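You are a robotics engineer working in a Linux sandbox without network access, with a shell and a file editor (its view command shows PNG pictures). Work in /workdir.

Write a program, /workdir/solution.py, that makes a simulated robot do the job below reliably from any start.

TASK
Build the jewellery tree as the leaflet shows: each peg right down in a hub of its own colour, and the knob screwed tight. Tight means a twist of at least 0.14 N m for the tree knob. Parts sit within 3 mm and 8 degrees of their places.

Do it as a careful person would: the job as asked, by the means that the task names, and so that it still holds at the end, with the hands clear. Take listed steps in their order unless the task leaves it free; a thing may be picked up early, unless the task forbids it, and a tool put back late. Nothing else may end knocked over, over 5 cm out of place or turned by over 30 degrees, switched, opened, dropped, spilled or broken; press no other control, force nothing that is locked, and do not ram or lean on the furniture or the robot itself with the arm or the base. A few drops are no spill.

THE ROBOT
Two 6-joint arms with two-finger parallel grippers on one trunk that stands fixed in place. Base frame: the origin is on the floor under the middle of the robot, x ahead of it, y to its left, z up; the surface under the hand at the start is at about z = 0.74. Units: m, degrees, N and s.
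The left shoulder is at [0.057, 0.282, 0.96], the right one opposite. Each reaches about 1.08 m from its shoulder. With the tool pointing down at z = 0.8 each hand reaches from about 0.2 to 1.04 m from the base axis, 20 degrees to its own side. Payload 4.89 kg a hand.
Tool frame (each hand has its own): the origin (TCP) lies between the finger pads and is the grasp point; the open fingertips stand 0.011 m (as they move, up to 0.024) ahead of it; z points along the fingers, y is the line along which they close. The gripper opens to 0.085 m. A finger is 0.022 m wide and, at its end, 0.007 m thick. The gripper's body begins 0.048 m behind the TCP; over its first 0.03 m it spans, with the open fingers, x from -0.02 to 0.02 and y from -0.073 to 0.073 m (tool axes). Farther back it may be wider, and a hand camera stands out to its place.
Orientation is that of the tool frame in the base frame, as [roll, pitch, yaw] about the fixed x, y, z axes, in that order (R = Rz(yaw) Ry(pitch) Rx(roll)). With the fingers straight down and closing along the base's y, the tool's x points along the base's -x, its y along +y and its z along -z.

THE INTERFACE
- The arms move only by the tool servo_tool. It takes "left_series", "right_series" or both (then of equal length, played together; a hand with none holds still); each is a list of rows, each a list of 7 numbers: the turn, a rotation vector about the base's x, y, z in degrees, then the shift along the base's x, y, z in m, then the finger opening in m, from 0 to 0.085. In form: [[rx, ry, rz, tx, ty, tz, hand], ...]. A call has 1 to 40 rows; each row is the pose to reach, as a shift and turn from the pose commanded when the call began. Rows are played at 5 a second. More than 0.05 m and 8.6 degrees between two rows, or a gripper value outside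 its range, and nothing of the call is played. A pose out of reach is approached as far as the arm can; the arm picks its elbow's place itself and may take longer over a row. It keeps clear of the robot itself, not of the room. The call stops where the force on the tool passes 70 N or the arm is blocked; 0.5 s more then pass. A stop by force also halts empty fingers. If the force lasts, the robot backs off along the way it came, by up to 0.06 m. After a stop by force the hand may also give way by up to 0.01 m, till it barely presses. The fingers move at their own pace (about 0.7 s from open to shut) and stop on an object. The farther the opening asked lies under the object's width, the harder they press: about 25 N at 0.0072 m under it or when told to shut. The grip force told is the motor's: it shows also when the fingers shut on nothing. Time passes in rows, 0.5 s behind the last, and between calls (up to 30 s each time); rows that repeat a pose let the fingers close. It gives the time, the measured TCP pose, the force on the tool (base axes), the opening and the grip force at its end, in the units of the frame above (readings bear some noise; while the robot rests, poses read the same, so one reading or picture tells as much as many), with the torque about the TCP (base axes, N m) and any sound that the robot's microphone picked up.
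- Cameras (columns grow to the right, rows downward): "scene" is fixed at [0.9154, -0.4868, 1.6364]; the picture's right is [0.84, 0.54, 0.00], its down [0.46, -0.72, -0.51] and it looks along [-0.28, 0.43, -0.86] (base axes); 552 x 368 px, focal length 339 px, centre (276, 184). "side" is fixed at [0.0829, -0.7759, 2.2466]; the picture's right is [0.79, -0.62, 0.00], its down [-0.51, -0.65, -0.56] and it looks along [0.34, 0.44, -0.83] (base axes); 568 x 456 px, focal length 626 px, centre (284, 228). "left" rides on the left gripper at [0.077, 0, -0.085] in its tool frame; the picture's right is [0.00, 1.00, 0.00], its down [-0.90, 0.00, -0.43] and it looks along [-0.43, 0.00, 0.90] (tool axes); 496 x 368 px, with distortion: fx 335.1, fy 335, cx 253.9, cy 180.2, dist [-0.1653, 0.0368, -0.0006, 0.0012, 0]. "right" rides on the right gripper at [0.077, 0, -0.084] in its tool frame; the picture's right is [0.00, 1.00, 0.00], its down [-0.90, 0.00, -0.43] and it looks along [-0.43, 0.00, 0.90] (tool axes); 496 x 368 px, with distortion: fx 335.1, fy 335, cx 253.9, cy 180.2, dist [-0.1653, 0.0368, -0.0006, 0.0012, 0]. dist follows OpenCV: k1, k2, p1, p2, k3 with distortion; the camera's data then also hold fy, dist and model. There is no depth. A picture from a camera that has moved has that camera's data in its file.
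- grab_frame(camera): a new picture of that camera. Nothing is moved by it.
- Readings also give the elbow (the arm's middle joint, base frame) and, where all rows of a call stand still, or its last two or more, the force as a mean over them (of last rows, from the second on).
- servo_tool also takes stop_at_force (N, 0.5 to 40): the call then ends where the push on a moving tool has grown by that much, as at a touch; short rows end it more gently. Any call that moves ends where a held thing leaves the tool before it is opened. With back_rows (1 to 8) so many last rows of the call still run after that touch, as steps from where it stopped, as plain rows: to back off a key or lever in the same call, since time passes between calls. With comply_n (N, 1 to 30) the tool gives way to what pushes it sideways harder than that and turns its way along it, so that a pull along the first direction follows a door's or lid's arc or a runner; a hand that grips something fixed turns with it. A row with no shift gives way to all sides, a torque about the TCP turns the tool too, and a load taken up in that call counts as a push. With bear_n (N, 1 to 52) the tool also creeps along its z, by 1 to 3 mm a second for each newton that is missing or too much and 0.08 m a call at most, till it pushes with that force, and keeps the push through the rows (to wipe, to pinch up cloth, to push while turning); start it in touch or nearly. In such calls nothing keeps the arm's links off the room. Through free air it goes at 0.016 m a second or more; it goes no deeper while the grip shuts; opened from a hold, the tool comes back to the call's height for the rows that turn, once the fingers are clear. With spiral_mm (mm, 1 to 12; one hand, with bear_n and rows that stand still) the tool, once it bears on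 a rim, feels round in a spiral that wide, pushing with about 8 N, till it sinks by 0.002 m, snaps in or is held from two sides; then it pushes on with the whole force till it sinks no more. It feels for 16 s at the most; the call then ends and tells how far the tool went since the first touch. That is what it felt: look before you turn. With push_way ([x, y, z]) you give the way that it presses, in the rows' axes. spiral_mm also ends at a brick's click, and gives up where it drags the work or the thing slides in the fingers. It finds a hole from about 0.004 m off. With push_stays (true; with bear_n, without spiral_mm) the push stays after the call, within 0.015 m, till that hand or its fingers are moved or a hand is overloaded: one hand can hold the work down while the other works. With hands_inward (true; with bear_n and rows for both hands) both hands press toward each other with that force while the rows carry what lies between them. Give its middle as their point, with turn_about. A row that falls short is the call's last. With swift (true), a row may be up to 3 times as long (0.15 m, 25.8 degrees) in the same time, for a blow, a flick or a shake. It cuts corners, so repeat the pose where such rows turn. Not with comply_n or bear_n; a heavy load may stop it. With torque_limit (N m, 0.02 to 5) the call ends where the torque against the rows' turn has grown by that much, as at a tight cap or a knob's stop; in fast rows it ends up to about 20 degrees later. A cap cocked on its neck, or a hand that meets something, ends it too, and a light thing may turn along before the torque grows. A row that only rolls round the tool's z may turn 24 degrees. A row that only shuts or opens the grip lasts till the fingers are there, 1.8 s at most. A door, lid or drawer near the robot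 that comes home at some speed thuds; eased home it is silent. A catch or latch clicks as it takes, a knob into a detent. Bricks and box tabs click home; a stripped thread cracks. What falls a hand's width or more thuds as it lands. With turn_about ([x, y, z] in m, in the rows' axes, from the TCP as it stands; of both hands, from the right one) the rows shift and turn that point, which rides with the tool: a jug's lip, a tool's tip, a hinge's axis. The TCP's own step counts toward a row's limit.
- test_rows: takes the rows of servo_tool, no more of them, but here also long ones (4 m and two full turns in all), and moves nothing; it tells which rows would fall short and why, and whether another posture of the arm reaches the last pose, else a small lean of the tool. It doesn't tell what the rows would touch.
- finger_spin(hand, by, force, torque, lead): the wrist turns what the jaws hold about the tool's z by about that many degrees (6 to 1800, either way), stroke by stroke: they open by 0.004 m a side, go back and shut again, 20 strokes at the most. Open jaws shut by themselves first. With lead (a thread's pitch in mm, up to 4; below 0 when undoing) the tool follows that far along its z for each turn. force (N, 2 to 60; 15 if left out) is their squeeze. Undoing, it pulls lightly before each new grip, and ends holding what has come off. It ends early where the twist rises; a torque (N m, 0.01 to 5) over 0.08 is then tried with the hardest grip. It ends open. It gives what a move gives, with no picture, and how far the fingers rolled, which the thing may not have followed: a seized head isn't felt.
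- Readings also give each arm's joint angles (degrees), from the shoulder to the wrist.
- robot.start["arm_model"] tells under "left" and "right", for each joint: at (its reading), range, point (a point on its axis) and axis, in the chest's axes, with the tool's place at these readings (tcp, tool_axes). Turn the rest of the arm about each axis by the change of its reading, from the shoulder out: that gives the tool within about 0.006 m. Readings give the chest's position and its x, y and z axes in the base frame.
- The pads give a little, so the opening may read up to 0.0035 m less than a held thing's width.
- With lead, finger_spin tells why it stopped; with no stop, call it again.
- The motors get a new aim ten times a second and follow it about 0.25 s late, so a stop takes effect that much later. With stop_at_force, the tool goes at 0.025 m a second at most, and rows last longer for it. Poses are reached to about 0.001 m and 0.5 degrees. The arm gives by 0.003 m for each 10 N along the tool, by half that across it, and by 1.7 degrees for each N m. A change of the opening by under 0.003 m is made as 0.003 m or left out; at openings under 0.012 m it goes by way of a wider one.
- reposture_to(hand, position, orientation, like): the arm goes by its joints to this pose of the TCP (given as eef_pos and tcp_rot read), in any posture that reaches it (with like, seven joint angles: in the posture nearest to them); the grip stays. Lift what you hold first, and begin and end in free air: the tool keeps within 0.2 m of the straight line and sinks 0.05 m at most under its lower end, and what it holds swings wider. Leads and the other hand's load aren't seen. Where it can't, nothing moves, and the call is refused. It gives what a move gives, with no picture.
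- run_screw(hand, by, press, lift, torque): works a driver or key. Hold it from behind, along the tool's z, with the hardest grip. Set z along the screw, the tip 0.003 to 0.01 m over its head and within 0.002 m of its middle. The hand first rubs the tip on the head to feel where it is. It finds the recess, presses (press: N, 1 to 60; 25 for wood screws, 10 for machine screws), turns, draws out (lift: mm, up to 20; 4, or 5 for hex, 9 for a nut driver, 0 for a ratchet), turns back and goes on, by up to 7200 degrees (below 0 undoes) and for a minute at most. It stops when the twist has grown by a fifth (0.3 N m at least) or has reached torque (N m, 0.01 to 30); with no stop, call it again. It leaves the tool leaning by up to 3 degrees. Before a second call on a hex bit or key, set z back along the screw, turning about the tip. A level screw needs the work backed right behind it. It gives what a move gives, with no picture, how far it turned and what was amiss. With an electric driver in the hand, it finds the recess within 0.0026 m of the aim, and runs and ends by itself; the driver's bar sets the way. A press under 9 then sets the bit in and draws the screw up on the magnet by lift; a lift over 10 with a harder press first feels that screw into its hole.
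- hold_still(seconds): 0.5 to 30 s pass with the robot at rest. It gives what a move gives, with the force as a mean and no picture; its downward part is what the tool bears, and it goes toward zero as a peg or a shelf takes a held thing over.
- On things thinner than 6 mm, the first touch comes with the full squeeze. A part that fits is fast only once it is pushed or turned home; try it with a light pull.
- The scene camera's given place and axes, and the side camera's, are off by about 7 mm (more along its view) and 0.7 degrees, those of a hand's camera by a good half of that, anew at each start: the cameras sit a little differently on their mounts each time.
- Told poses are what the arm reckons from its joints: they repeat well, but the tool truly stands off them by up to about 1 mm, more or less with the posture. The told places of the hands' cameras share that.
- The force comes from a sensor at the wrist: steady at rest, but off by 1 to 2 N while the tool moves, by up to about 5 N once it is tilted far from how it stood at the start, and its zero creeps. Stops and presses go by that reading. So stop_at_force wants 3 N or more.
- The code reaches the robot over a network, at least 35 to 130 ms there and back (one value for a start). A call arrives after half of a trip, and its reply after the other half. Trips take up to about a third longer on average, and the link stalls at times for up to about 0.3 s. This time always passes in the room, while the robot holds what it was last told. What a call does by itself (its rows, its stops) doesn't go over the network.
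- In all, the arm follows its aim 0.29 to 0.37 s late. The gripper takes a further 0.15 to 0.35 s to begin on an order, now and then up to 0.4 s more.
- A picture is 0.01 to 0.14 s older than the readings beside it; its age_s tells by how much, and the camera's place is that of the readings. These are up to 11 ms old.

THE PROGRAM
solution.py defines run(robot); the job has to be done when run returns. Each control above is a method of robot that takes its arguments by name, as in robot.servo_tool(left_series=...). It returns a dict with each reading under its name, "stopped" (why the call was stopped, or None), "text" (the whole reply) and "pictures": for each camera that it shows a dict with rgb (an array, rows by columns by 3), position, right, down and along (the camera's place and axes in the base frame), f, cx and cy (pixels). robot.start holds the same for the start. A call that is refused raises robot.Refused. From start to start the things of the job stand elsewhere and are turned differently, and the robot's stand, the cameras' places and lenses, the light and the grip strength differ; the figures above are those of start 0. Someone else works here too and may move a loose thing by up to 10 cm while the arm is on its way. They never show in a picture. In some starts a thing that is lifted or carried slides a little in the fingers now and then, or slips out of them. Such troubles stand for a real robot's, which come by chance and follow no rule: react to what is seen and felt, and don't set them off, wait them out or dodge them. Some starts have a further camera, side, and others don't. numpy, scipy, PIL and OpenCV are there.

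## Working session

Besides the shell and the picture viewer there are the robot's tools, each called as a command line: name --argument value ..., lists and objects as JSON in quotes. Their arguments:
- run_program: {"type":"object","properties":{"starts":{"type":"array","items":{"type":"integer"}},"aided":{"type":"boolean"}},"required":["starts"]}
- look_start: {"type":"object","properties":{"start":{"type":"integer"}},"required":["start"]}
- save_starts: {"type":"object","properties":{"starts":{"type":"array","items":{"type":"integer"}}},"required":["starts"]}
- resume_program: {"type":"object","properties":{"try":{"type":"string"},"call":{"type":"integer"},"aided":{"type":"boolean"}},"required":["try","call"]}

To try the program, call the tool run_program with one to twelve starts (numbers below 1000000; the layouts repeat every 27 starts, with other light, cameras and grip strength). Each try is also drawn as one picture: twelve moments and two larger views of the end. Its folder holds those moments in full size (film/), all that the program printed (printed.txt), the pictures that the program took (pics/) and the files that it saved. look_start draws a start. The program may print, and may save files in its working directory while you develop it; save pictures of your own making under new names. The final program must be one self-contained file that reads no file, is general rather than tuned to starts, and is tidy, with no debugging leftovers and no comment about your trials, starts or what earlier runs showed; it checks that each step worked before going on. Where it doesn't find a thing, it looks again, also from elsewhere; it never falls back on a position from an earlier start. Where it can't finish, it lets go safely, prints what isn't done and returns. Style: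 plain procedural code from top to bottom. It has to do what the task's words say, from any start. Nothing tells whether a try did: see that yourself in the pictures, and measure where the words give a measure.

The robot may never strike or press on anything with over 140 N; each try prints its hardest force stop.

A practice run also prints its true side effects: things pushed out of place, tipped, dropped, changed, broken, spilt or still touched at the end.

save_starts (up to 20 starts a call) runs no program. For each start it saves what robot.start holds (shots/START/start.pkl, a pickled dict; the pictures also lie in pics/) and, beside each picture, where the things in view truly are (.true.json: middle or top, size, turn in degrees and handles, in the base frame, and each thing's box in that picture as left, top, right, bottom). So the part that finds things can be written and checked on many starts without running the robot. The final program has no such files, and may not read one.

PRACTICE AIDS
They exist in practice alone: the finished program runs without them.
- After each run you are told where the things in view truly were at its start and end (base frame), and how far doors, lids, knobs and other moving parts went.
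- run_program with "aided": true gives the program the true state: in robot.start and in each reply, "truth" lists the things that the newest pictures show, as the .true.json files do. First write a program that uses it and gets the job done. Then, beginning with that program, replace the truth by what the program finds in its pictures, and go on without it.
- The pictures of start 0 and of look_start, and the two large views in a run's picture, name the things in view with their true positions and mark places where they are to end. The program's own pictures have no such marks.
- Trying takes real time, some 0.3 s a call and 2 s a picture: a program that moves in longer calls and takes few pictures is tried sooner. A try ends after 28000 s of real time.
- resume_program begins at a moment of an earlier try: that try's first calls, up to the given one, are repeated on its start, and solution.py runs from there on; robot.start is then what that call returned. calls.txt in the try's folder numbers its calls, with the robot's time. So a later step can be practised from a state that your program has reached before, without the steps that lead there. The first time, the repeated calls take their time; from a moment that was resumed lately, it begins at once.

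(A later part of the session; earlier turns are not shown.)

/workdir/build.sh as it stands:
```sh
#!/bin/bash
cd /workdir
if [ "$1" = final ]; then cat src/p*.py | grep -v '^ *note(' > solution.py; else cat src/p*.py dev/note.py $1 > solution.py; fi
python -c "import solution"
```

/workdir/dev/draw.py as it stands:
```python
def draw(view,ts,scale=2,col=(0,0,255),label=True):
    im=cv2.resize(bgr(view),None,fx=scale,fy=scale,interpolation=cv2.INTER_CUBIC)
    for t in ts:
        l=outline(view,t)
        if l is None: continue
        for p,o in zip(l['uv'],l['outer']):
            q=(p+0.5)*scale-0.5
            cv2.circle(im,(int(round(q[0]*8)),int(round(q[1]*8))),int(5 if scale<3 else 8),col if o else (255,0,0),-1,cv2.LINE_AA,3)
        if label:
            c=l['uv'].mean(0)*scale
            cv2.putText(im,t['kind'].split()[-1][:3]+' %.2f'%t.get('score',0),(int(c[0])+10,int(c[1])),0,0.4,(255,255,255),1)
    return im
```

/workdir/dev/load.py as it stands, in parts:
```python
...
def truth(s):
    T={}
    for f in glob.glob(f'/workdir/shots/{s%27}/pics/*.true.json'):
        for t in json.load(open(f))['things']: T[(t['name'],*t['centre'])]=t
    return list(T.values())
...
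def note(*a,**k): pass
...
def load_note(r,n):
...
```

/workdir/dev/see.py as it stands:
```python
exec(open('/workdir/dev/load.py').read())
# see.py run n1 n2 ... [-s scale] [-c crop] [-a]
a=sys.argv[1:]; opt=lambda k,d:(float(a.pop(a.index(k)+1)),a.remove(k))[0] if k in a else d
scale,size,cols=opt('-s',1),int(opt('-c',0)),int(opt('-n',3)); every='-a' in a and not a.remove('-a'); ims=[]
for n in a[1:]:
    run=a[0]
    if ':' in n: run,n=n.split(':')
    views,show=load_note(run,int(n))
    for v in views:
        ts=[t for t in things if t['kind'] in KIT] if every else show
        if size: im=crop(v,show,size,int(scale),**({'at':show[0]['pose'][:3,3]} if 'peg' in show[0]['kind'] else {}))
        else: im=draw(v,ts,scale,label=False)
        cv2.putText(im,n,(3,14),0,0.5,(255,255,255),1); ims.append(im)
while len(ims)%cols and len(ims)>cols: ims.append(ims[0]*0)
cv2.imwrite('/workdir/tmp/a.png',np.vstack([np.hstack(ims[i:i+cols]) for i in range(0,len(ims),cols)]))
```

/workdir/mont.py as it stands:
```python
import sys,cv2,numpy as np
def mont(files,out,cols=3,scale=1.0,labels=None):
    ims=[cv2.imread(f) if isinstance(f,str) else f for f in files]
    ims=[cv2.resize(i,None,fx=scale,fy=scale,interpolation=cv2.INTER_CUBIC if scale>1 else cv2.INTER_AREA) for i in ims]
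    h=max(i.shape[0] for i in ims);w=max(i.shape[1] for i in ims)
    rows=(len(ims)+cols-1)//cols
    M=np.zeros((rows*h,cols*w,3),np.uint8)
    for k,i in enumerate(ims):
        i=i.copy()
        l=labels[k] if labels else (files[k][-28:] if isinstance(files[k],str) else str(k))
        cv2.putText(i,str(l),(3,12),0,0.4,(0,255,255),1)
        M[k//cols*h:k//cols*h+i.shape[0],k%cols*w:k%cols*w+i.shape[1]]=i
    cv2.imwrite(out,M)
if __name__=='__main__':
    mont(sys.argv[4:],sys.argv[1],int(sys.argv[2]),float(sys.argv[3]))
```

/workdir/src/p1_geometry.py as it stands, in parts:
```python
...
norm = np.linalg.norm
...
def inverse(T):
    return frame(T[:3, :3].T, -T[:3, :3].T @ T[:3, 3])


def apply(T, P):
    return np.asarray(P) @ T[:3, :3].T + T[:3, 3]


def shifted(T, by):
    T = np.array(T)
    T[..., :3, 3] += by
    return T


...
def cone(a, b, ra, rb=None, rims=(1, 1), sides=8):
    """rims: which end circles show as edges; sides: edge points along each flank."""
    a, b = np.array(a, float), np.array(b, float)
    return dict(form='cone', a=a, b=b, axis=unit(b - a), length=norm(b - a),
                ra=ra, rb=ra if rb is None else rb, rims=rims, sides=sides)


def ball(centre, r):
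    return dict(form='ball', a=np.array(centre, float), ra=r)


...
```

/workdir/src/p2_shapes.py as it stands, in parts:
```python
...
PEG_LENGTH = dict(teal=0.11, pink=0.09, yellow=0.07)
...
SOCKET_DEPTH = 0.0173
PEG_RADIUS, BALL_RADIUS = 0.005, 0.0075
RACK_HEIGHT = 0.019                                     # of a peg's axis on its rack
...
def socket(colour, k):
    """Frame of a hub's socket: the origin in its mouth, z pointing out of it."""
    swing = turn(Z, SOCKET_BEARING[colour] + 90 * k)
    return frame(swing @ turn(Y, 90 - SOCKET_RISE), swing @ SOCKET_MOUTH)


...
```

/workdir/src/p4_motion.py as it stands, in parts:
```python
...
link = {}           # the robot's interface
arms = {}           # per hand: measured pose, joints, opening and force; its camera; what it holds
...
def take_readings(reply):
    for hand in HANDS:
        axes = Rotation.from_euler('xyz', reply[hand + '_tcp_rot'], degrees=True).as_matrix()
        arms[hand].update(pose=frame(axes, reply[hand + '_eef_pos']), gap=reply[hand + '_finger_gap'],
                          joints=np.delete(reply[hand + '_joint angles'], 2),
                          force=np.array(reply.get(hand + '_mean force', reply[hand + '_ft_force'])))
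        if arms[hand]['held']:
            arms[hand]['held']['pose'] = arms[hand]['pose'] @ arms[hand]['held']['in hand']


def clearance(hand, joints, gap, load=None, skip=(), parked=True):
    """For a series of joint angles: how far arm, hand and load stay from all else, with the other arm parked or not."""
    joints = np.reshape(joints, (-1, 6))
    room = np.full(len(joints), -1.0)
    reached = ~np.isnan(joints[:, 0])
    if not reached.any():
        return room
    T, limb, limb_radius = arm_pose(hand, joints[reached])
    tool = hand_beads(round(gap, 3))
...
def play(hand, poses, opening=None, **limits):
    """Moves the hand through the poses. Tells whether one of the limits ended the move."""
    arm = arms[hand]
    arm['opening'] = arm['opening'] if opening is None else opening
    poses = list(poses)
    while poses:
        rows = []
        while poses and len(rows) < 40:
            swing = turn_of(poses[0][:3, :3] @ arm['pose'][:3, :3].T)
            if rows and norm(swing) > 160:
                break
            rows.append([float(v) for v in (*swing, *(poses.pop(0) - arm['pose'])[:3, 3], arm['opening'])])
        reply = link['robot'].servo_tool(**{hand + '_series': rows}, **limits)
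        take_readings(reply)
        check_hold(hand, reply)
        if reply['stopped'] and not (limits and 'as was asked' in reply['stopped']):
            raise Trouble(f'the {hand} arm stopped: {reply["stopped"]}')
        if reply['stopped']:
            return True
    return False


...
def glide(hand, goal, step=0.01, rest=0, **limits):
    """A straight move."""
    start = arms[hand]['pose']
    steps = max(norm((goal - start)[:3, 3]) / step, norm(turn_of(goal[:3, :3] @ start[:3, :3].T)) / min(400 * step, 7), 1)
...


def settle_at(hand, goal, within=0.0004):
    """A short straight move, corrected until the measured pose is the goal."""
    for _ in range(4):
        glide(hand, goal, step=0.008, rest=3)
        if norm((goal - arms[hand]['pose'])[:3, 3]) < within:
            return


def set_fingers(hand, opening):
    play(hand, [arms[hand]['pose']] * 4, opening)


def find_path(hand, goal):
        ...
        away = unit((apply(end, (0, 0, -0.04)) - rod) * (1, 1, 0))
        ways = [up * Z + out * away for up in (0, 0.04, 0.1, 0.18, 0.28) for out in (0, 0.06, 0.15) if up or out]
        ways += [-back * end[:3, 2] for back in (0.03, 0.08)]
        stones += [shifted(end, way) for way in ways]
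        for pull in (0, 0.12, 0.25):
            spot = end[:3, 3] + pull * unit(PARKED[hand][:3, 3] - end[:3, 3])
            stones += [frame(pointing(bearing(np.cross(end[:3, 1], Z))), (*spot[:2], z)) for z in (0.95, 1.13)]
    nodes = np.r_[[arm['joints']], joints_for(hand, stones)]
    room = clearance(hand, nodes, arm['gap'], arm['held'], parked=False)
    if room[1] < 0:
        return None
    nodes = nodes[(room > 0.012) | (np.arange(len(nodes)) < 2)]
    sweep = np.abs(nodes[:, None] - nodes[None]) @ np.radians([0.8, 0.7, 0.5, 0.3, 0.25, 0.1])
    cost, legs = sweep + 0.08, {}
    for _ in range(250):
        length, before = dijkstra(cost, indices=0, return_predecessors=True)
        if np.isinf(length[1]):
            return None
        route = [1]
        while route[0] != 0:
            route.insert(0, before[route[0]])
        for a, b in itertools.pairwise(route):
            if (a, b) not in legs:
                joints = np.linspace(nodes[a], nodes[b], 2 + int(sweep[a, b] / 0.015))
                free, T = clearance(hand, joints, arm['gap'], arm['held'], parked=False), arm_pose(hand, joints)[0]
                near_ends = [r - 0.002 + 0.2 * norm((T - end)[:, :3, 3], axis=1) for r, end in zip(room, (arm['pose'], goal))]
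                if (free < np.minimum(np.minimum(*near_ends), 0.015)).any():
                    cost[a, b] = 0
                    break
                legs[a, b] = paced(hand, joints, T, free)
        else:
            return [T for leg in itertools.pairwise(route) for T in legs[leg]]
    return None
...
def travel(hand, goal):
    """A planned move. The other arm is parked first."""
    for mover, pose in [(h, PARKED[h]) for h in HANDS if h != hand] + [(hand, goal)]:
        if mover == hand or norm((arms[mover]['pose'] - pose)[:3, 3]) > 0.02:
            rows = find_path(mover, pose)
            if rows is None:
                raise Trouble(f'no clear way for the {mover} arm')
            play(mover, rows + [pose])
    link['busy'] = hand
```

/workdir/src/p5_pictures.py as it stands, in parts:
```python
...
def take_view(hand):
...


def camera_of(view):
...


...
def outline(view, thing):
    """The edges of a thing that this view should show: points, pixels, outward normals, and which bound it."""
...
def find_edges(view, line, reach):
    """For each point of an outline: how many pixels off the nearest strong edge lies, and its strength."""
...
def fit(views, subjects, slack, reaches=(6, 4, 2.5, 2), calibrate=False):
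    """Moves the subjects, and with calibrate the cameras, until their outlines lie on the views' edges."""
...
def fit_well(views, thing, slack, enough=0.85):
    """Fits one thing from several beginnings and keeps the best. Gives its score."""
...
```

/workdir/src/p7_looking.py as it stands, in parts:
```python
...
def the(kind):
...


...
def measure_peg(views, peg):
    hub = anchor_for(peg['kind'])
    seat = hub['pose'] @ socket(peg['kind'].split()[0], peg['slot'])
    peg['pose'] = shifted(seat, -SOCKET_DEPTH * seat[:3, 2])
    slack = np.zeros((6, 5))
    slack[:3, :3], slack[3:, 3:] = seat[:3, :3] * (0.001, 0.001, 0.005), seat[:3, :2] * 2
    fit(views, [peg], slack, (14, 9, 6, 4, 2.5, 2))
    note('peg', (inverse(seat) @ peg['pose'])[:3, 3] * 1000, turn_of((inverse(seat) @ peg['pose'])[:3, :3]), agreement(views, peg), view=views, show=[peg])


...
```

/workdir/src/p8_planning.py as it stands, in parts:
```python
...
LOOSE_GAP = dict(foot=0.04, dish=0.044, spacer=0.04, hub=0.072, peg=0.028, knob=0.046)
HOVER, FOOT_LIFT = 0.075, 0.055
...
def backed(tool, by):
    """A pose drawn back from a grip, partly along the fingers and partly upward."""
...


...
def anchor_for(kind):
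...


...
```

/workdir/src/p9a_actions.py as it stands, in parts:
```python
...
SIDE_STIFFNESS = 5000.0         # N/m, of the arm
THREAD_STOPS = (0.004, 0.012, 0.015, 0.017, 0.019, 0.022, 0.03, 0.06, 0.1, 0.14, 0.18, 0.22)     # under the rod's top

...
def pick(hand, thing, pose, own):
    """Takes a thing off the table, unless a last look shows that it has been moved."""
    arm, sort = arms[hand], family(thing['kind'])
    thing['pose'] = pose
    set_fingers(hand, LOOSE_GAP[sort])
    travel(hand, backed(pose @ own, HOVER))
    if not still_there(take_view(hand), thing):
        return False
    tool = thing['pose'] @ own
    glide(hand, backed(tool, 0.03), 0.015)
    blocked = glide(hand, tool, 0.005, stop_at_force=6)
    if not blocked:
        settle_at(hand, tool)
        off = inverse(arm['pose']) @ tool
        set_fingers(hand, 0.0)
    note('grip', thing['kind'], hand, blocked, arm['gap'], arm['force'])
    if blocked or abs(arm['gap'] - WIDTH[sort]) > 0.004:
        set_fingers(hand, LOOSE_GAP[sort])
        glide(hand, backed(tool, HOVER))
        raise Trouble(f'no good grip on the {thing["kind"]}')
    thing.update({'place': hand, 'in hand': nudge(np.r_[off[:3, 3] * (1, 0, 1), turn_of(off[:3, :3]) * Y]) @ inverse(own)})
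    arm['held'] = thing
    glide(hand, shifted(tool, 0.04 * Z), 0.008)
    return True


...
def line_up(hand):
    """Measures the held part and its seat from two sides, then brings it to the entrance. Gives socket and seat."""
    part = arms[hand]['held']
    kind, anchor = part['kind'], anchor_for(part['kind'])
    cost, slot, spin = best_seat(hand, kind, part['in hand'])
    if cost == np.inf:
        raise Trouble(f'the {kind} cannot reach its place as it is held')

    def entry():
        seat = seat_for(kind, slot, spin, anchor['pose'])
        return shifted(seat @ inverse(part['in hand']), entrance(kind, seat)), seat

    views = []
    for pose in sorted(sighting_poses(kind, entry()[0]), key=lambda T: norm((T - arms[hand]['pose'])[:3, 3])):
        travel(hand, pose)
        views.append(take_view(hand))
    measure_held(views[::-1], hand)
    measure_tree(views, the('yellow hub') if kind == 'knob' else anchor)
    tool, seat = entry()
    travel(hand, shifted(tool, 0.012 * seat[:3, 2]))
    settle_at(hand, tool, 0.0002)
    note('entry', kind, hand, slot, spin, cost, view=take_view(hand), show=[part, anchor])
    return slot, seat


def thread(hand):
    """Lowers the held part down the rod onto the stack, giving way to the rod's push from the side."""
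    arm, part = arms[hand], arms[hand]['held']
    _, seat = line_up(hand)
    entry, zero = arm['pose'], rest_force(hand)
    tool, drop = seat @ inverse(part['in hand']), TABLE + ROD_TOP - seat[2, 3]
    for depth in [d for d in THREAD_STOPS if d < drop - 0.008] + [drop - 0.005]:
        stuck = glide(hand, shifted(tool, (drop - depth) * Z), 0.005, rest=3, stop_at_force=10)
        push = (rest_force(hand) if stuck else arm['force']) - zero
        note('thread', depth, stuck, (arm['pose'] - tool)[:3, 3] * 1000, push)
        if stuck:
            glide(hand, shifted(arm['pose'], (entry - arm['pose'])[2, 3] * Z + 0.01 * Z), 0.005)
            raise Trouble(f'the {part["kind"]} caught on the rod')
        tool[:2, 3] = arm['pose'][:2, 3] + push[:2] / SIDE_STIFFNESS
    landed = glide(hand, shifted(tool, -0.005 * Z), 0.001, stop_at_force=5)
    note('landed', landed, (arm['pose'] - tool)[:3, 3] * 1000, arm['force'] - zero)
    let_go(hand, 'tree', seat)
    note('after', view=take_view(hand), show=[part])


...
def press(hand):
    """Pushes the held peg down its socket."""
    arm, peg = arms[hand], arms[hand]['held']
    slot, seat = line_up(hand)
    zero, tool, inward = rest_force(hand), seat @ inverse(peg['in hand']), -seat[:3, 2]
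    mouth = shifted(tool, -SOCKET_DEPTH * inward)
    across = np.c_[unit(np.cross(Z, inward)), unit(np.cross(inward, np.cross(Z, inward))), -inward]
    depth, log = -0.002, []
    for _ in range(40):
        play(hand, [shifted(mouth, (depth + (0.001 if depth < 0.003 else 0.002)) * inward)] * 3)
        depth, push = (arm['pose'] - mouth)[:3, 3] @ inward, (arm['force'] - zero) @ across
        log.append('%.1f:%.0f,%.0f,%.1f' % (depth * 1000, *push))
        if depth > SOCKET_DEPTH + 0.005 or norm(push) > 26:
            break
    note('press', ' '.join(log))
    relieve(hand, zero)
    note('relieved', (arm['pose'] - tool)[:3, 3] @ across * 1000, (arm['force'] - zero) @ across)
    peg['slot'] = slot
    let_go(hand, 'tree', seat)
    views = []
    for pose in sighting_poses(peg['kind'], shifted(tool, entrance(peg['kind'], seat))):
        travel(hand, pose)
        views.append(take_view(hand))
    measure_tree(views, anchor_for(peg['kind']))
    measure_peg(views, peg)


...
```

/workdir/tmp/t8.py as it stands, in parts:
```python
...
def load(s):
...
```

```bash
cd /workdir; cat > tmp/t9.py <<'E'
exec(open('dev/load.py').read())
for n in (27,34,41,68,75,111,118,132):
    views,show=load_note('023',n); peg=show[0]; L=PEG_LENGTH[peg['kind'].split()[0]]; p0=peg['pose']
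    _s=globals().setdefault('_shape',shape); R=0.0075; r=0.005
    for it in range(3):
        S=[ball((0,0,L-0.0075),R),cone((0,0,0),(0,0,L-0.0075),r,rims=(1,0),sides=24)]
        shape=lambda k:S if k==peg['kind'] else _s(k)
        fit(views,[peg],np.diag([.002,.002,.002,1,1,1]),(3,2,2)); db,ds=[],[]
        for v in views:
            l=outline(v,peg)
            if l is None: continue
            o,st=find_edges(v,l,2); P=apply(inverse(peg['pose'])@camera_of(v),l['C']); mm=o*l['C'][:,2]/335
            db+=list(mm[l['outer']&(P[:,2]>L-0.014)&(st>8)]); ds+=list(mm[l['outer']&(P[:,2]<L-0.014)&(st>8)])
        R+=np.median(db); r+=np.median(ds)
    hub=anchor_for(peg['kind']); seat=hub['pose']@socket(peg['kind'].split()[0],peg['slot'])
    print(n,peg['kind'],'%.2f %.2f'%(R*1e3,r*1e3),len(db),len(ds),(inverse(seat)@peg['pose'])[:3,3]*1e3)
    shape=_s
print([ (x['name'],x.get('size')) for x in truth(2) if 'peg' in x['name']][::4])
E
python tmp/t9.py; python dev/see.py 023 24 27 125 141 -n 4 -s 0.8
```

```text
27 teal peg 7.27 4.96 39 69 [  0.082   0.263 -17.506]
34 teal peg 7.32 5.01 38 69 [ -0.026  -0.016 -17.326]
41 teal peg 7.31 4.99 38 69 [  0.124   0.116 -17.944]
68 pink peg 7.38 5.07 38 64 [  0.107  -0.009 -17.331]
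75 pink peg 7.45 5.12 38 62 [  0.24    0.175 -17.492]
111 yellow peg 7.51 4.96 38 56 [ -0.428  -0.188 -17.63 ]
118 yellow peg 7.34 5.01 39 58 [  0.372  -0.209 -17.239]
132 yellow peg 7.50 5.07 40 56 [  0.025  -0.402 -17.433]
[('teal tree peg', [0.014, 0.014, 0.11]), ('pink tree peg', [0.014, 0.014, 0.09]), ('yellow tree peg', [0.014, 0.014, 0.07])]
```

View /workdir/tmp/a.png

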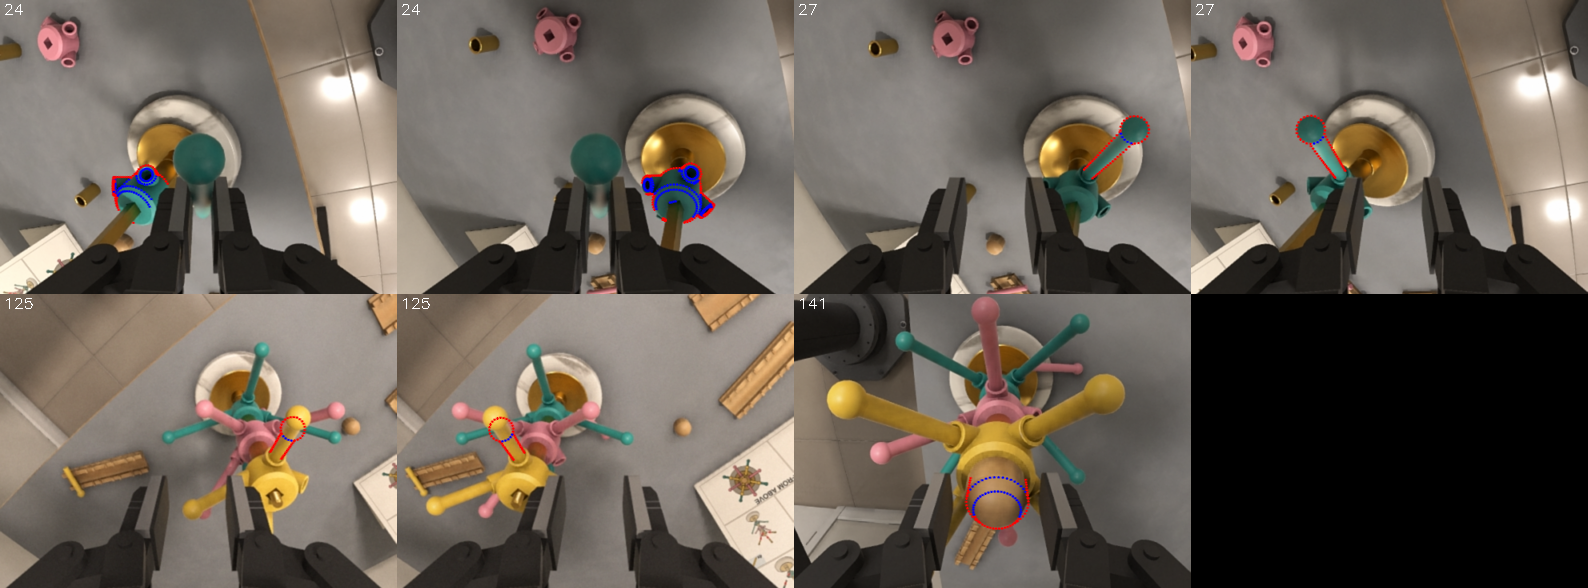

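```bash
cd /workdir; python - <<'E'
p='/workdir/src/p2_shapes.py'; s=open(p).read()
s=s.replace("0.005, 0.0075","0.005, 0.0073"); open(p,'w').write(s)
p='/workdir/src/p4_motion.py'; s=open(p).read()
s=s.replace('''def settle_at(hand, goal, within=0.0004):
    """A short straight move, corrected until the measured pose is the goal."""
    for _ in range(4):
        glide(hand, goal, step=0.008, rest=3)
        if norm((goal - arms[hand]['pose'])[:3, 3]) < within:
            return
''','''def settle_at(hand, goal, within):
    """A short straight move, corrected until the measured pose is the goal."""
    for _ in range(3):
        if norm((goal - arms[hand]['pose'])[:3, 3]) > within:
            glide(hand, goal, step=0.008, rest=1)
''')
s=s.replace('''    play(hand, [arms[hand]['pose']] * 4, opening)''','''    play(hand, [arms[hand]['pose']] * 2, opening)''')
s=s.replace("""    arm = arms[hand]
    rod = next(""","""    arm = arms[hand]
    gap = arm['gap'] if arm['held'] else arm['opening']
    rod = next(""")
s=s.replace("clearance(hand, nodes, arm['gap'],","clearance(hand, nodes, gap,").replace("clearance(hand, joints, arm['gap'],","clearance(hand, joints, gap,")
s=s.replace("play(mover, rows + [pose])","play(mover, rows)")
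s=s.replace("joints=np.delete(reply[hand + '_joint angles'], 2),","joints=np.delete(reply[hand + '_joint angles'], 2), squeeze=reply[hand + '_grasp_force'],")
open(p,'w').write(s)
p='/workdir/src/p9a_actions.py'; s=open(p).read()
s=s.replace("THREAD_STOPS = (0.004, 0.012, 0.015, 0.017, 0.019, 0.022, 0.03, 0.06, 0.1, 0.14, 0.18, 0.22)","THREAD_STOPS = (0.01, 0.015, 0.02, 0.03, 0.08, 0.16)")
s=s.replace("""    set_fingers(hand, LOOSE_GAP[sort])
    travel(hand, backed(pose @ own, HOVER))""","""    arm['opening'] = LOOSE_GAP[sort]
    travel(hand, backed(pose @ own, HOVER))""")
s=s.replace("settle_at(hand, tool)\n","settle_at(hand, tool, 0.0008)\n").replace("settle_at(hand, tool, 0.0002)","settle_at(hand, tool, 0.0004)")
s=s.replace("""        set_fingers(hand, 0.0)
    note('grip', thing['kind'], hand, blocked, arm['gap'], arm['force'])""","""        set_fingers(hand, link.get('shut', 0.0))
    note('grip', thing['kind'], hand, blocked, arm['gap'], arm['force'], arm['squeeze'], link.get('shut'), own[:3, 3] * 1000, own[:3, 2])""")
s=s.replace("0.005, rest=3, stop_at_force=10)","0.005, rest=2, stop_at_force=10)")
s=s.replace("""        log.append('%.1f:%.0f,%.0f,%.1f' % (depth * 1000, *push))""","""        log.append('%.1f:%.0f,%.0f,%.1f' % (depth * 1000, *push) + tilt())""")
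s=s.replace("    note('press', ' '.join(log))\n","    note('press', ' '.join(log), view=take_view(hand), show=[peg])\n")
s=s.replace("(0.001 if depth < 0.003 else 0.002)","(0.0015 if depth < 0.003 else 0.0025)")
s=s.replace("    note('after', view=take_view(hand), show=[part])\n","")
open(p,'w').write(s)
p='/workdir/src/p7_looking.py'; s=open(p).read()
s=s.replace("""    slack[:3, :3], slack[3:, 3:] = seat[:3, :3] * (0.001, 0.001, 0.005), seat[:3, :2] * 2
    fit(views, [peg], slack, (14, 9, 6, 4, 2.5, 2))""","""    slack[:3, :3], slack[3:, 3:] = seat[:3, :3] * (0.0005, 0.0005, 0.005), seat[:3, :2] * 1
    fit_well(views, peg, slack)""")
open(p,'w').write(s)
E
cat > dev/e15.py <<'E'

_tr2=take_readings
def take_readings(reply):
    _tr2(reply); link['truth']=reply.get('truth')
def tilt():
    t=link.get('truth') or []; t=t['things'] if isinstance(t,dict) else t
    return ''.join('/t%s'%x.get('tilt') for x in t if 'foot' in x['name'] and x.get('tilt'))
STEPS=['dish','spacer','teal hub']+4*['teal peg']+['spacer','pink hub','spacer','yellow hub']+4*['yellow peg']
_ap=add_part
def add_part(kind):
    n=sum(t['kind']==kind and t['place']=='tree' for t in things)
    link['shut']=[0.0,0.0005,0.002,0.0][n] if kind=='teal peg' else 0.0005 if kind=='yellow peg' and n%2 else 0.0
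    _ap(kind)
E
./build.sh dev/e15.py; cat > tmp/t9.py <<'E'
exec(open('dev/load.py').read())
for n in (138,139,140,141):
    views,show=load_note('023',n); k=show[0]; hub=the('yellow hub'); k['place']='tree'; k['pose']=shifted(hub['pose'],(0.034+(141-n)*0.003)*Z)
    s=fit_well(views,k,np.diag([.0003,.0003,.004,.1,.1,.1])); print(n,(k['pose']-hub['pose'])[:3,3]*1e3,s,(arms['left']['pose']-hub['pose'])[:3,3]*1e3)
E
python tmp/t9.py
```

```text
138 [ 0.584  0.554 43.532] 0.594248662141442 [-0.015  1.134 68.717]
139 [ 0.634  0.288 40.478] 0.4018536894294153 [-1.015  0.634 66.617]
140 [ 0.35   0.188 36.936] 0.3767004627300594 [-0.215  0.634 64.017]
141 [-0.742  0.133 32.973] 0.38626187877998697 [-0.615  0.434 62.317]
```

run_program --starts '[1,4,7,8,16]' --aided true

```text
start 1: the program ran to its end; ended at 1008 s after 573 calls; force stops 0; side effects: none; picture: runs/024_start1/film.png
truly, at the start (base frame, m): marble tree foot middle [0.781, 0.088, 0.874], turned -105.0 degrees; ring dish middle [0.594, 0.19, 0.752], turned -90.0 degrees; brass spacer middle [0.568, 0.023, 0.758], turned 102.0 degrees; teal tree peg middle [0.611, 0.408, 0.759], turned -66.0 degrees; teal tree peg middle [0.628, 0.367, 0.759], turned -66.0 degrees; teal tree peg middle [0.644, 0.331, 0.759], turned -66.0 degrees; teal tree peg middle [0.662, 0.291, 0.759], turned -66.0 degrees; teal tree hub middle [0.757, -0.067, 0.757], turned -166.0 degrees; brass spacer middle [0.689, -0.316, 0.758], turned -151.0 degrees; pink tree peg middle [0.844, 0.377, 0.759], turned -109.0 degrees; pink tree peg middle [0.83, 0.337, 0.759], turned -109.0 degrees; pink tree peg middle [0.816, 0.295, 0.759], turned -109.0 degrees; pink tree peg middle [0.801, 0.256, 0.759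], turned -109.0 degrees; pink tree hub middle [0.764, -0.2, 0.757], turned 36.0 degrees; brass spacer middle [0.711, -0.402, 0.758], turned 157.0 degrees; yellow tree peg middle [0.669, -0.098, 0.759], turned -99.0 degrees
truly, at the end (base frame, m): marble tree foot middle [0.68, 0.058, 0.874], turned -104.0 degrees; ring dish middle [0.68, 0.058, 0.774], turned -15.0 degrees; brass spacer middle [0.68, 0.059, 0.804], turned 92.0 degrees; teal tree peg middle [0.71, 0.01, 0.867], turned -165.0 degrees; teal tree peg middle [0.729, 0.088, 0.867], turned -60.0 degrees; teal tree peg middle [0.631, 0.029, 0.867], turned 80.0 degrees; teal tree peg middle [0.65, 0.108, 0.867], turned 12.0 degrees; teal tree hub middle [0.68, 0.059, 0.839], turned 166.0 degrees; brass spacer middle [0.681, 0.058, 0.874], turned -148.0 degrees; pink tree peg middle [0.844, 0.377, 0.759], turned -109.0 degrees; pink tree peg middle [0.83, 0.337, 0.759], turned -109.0 degrees; pink tree peg middle [0.816, 0.295, 0.759], turned -109.0 degrees; pink tree peg middle [0.801, 0.256, 0.759], turned -109.0 degrees; pink tree hub middle [0.681, 0.058, 0.909], turned 77.0 degrees; brass spacer middle [0.681, 0.059, 0.944], turned -110.0 degrees; yellow tree peg middle [0.644, 0.037, 0.994], turned 130.0 degrees

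start 4: the program ran to its end; ended at 1083 s after 611 calls; force stops 0; side effects: none; picture: runs/024_start4/film.png
truly, at the start (base frame, m): marble tree foot middle [0.75, -0.139, 0.874], turned -83.0 degrees; ring dish middle [0.605, -0.211, 0.752], turned 1.0 degrees; brass spacer middle [0.582, -0.105, 0.758], turned -164.0 degrees; teal tree peg middle [0.589, 0.226, 0.759], turned -64.0 degrees; teal tree peg middle [0.608, 0.186, 0.759], turned -64.0 degrees; teal tree peg middle [0.626, 0.15, 0.759], turned -64.0 degrees; teal tree peg middle [0.645, 0.11, 0.759], turned -64.0 degrees; teal tree hub middle [0.846, -0.275, 0.757], turned -95.0 degrees; brass spacer middle [0.678, -0.034, 0.758], turned 51.0 degrees; pink tree peg middle [0.836, 0.271, 0.759], turned -121.0 degrees; pink tree peg middle [0.815, 0.235, 0.759], turned -121.0 degrees; pink tree peg middle [0.792, 0.197, 0.759], turned -121.0 degrees; pink tree peg middle [0.771, 0.161, 0.759], turned -121.0 degrees; pink tree hub middle [0.763, -0.346, 0.757], turned -93.0 degrees; brass spacer middle [0.863, -0.083, 0.758], turned -166.0 degrees; yellow tree peg middle [0.631, -0.336, 0.759], turned -96.0 degrees
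truly, at the end (base frame, m): marble tree foot middle [0.582, 0.001, 0.874], turned -83.0 degrees; ring dish middle [0.582, 0.0, 0.774], turned 11.0 degrees; brass spacer middle [0.583, 0.0, 0.874], turned 83.0 degrees; teal tree peg middle [0.627, -0.035, 0.867], turned -154.0 degrees; teal tree peg middle [0.617, 0.046, 0.867], turned -13.0 degrees; teal tree peg middle [0.547, -0.044, 0.867], turned 115.0 degrees; teal tree peg middle [0.537, 0.036, 0.867], turned 45.0 degrees; teal tree hub middle [0.582, 0.001, 0.839], turned -83.0 degrees; brass spacer middle [0.582, 0.0, 0.944], turned -65.0 degrees; pink tree peg middle [0.836, 0.271, 0.759], turned -121.0 degrees; pink tree peg middle [0.815, 0.235, 0.759], turned -121.0 degrees; pink tree peg middle [0.792, 0.197, 0.759], turned -121.0 degrees; pink tree peg middle [0.771, 0.161, 0.759], turned -121.0 degrees; pink tree hub middle [0.582, 0.0, 0.909], turned 7.0 degrees; brass spacer middle [0.582, 0.0, 0.804], turned -170.0 degrees; yellow tree peg middle [0.608, 0.033, 0.994], turned -10.0 degrees
the pink hub slipped out of the right hand

start 7: the program ran to its end; ended at 1037 s after 598 calls; force stops 0; side effects: tree peg23 on the floor; picture: runs/024_start7/film.png
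truly, at the start (base frame, m): marble tree foot middle [0.787, 0.165, 0.874], turned 0.0 degrees; ring dish middle [0.952, -0.033, 0.752], turned 60.0 degrees; brass spacer middle [0.811, -0.016, 0.758], turned 163.0 degrees; teal tree peg middle [0.699, 0.43, 0.759], turned -71.0 degrees; teal tree peg middle [0.714, 0.388, 0.759], turned -71.0 degrees; teal tree peg middle [0.727, 0.351, 0.759], turned -71.0 degrees; teal tree peg middle [0.742, 0.309, 0.759], turned -71.0 degrees; teal tree hub middle [0.727, -0.044, 0.757], turned 156.0 degrees; brass spacer middle [0.663, -0.161, 0.758], turned 159.0 degrees; pink tree peg middle [0.897, 0.452, 0.759], turned -76.0 degrees; pink tree peg middle [0.907, 0.411, 0.759], turned -76.0 degrees; pink tree peg middle [0.918, 0.369, 0.759], turned -76.0 degrees; pink tree peg middle [0.928, 0.328, 0.759], turned -76.0 degrees; pink tree hub middle [0.892, -0.175, 0.757], turned 90.0 degrees; brass spacer middle [0.697, 0.021, 0.758], turned 110.0 degrees; yellow tree peg middle [0.64, -0.226, 0.759], turned -74.0 degrees
truly, at the end (base frame, m): marble tree foot middle [0.736, 0.102, 0.874], turned -4.0 degrees; ring dish middle [0.736, 0.103, 0.774], turned 126.0 degrees; brass spacer middle [0.735, 0.102, 0.874], turned 133.0 degrees; teal tree peg middle [0.697, 0.145, 0.867], turned 39.0 degrees; teal tree peg middle [0.693, 0.064, 0.867], turned 144.0 degrees; teal tree peg middle [0.773, 0.059, 0.867], turned -179.0 degrees; teal tree peg middle [0.779, 0.14, 0.867], turned -73.0 degrees; teal tree hub middle [0.735, 0.102, 0.839], turned 176.0 degrees; brass spacer middle [0.735, 0.102, 0.804], turned 66.0 degrees; pink tree peg middle [0.897, 0.452, 0.759], turned -76.0 degrees; pink tree peg middle [0.907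, 0.411, 0.759], turned -76.0 degrees; pink tree peg middle [0.918, 0.369, 0.759], turned -76.0 degrees; pink tree peg middle [0.928, 0.328, 0.759], turned -76.0 degrees; pink tree hub middle [0.735, 0.102, 0.909], turned 86.0 degrees; brass spacer middle [0.735, 0.102, 0.944], turned 131.0 degrees; yellow tree peg middle [0.775, 0.137, 0.997], turned -48.0 degrees

start 8: the program ran to its end; ended at 658 s after 379 calls; force stops 0; side effects: tree hub1 is still touched; picture: runs/024_start8/film.png
truly, at the start (base frame, m): marble tree foot middle [0.833, 0.052, 0.874], turned -88.0 degrees; ring dish middle [0.681, 0.184, 0.752], turned -180.0 degrees; brass spacer middle [0.628, -0.141, 0.758], turned 28.0 degrees; teal tree peg middle [0.646, 0.402, 0.759], turned -93.0 degrees; teal tree peg middle [0.643, 0.358, 0.759], turned -93.0 degrees; teal tree peg middle [0.641, 0.318, 0.759], turned -93.0 degrees; teal tree peg middle [0.638, 0.274, 0.759], turned -93.0 degrees; teal tree hub middle [0.961, -0.1, 0.757], turned 24.0 degrees; brass spacer middle [0.734, -0.068, 0.758], turned -14.0 degrees; pink tree peg middle [0.882, 0.449, 0.759], turned -67.0 degrees; pink tree peg middle [0.898, 0.411, 0.759], turned -67.0 degrees; pink tree peg middle [0.915, 0.37, 0.759], turned -67.0 degrees; pink tree peg middle [0.931, 0.331, 0.759], turned -67.0 degrees; pink tree hub middle [0.869, -0.253, 0.757], turned 129.0 degrees; brass spacer middle [0.821, -0.151, 0.758], turned 65.0 degrees; yellow tree peg middle [0.661, -0.204, 0.759], turned -70.0 degrees
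truly, at the end (base frame, m): marble tree foot middle [0.641, 0.02, 0.874], turned -84.0 degrees; ring dish middle [0.641, 0.02, 0.774], turned -174.0 degrees; brass spacer middle [0.642, 0.02, 0.874], turned -51.0 degrees; teal tree peg middle [0.596, 0.056, 0.867], turned 38.0 degrees; teal tree peg middle [0.605, -0.024, 0.867], turned 144.0 degrees; teal tree peg middle [0.685, -0.016, 0.867], turned -142.0 degrees; teal tree peg middle [0.677, 0.065, 0.867], turned -36.0 degrees; teal tree hub middle [0.641, 0.02, 0.839], turned 6.0 degrees; brass spacer middle [0.734, -0.068, 0.758], turned -14.0 degrees; pink tree peg middle [0.882, 0.449, 0.759], turned -67.0 degrees; pink tree peg middle [0.898, 0.411, 0.759], turned -67.0 degrees; pink tree peg middle [0.915, 0.37, 0.759], turned -67.0 degrees; pink tree peg middle [0.931, 0.331, 0.759], turned -67.0 degrees; pink tree hub middle [0.441, -0.499, 1.101], turned 124.0 degrees; brass spacer middle [0.642, 0.02, 0.804], turned 72.0 degrees; yellow tree peg middle [0.661, -0.204, 0.759], turned -70.0 degrees
the pink hub caught on the rod
the pink hub caught on the rod
the pink hub caught on the rod
the pink hub caught on the rod

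start 16: the program ran to its end; ended at 961 s after 565 calls; force stops 0; side effects: tree peg21 on the floor; picture: runs/024_start16/film.png
truly, at the start (base frame, m): marble tree foot middle [0.638, -0.04, 0.874], turned -98.0 degrees; ring dish middle [0.653, 0.466, 0.752], turned -177.0 degrees; brass spacer middle [0.873, -0.292, 0.758], turned -153.0 degrees; teal tree peg middle [0.677, 0.294, 0.759], turned -115.0 degrees; teal tree peg middle [0.659, 0.253, 0.759], turned -115.0 degrees; teal tree peg middle [0.642, 0.217, 0.759], turned -115.0 degrees; teal tree peg middle [0.623, 0.177, 0.759], turned -115.0 degrees; teal tree hub middle [0.763, -0.198, 0.757], turned 175.0 degrees; brass spacer middle [0.757, 0.0, 0.758], turned 44.0 degrees; pink tree peg middle [0.92, 0.376, 0.759], turned -109.0 degrees; pink tree peg middle [0.906, 0.336, 0.759], turned -109.0 degrees; pink tree peg middle [0.892, 0.294, 0.759], turned -109.0 degrees; pink tree peg middle [0.879, 0.254, 0.759], turned -109.0 degrees; pink tree hub middle [0.852, -0.184, 0.757], turned 84.0 degrees; brass spacer middle [0.756, -0.096, 0.758], turned -153.0 degrees; yellow tree peg middle [0.591, -0.207, 0.759], turned -77.0 degrees
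truly, at the end (base frame, m): marble tree foot middle [0.626, -0.024, 0.874], turned -97.0 degrees; ring dish middle [0.626, -0.024, 0.774], turned 136.0 degrees; brass spacer middle [0.626, -0.025, 0.804], turned -159.0 degrees; teal tree peg middle [0.591, 0.021, 0.867], turned 29.0 degrees; teal tree peg middle [0.581, -0.06, 0.867], turned 168.0 degrees; teal tree peg middle [0.671, 0.012, 0.867], turned -48.0 degrees; teal tree peg middle [0.63, -0.127, 0.746], turned -115.0 degrees; teal tree hub middle [0.626, -0.024, 0.839], turned -97.0 degrees; brass spacer middle [0.626, -0.024, 0.944], turned 39.0 degrees; pink tree peg middle [0.92, 0.376, 0.759], turned -109.0 degrees; pink tree peg middle [0.906, 0.336, 0.759], turned -109.0 degrees; pink tree peg middle [0.892, 0.294, 0.759], turned -109.0 degrees; pink tree peg middle [0.879, 0.254, 0.759], turned -109.0 degrees; pink tree hub middle [0.626, -0.024, 0.909], turned 84.0 degrees; brass spacer middle [0.626, -0.024, 0.874], turned 140.0 degrees; yellow tree peg middle [0.658, 0.002, 0.994], turned -34.0 degrees
```

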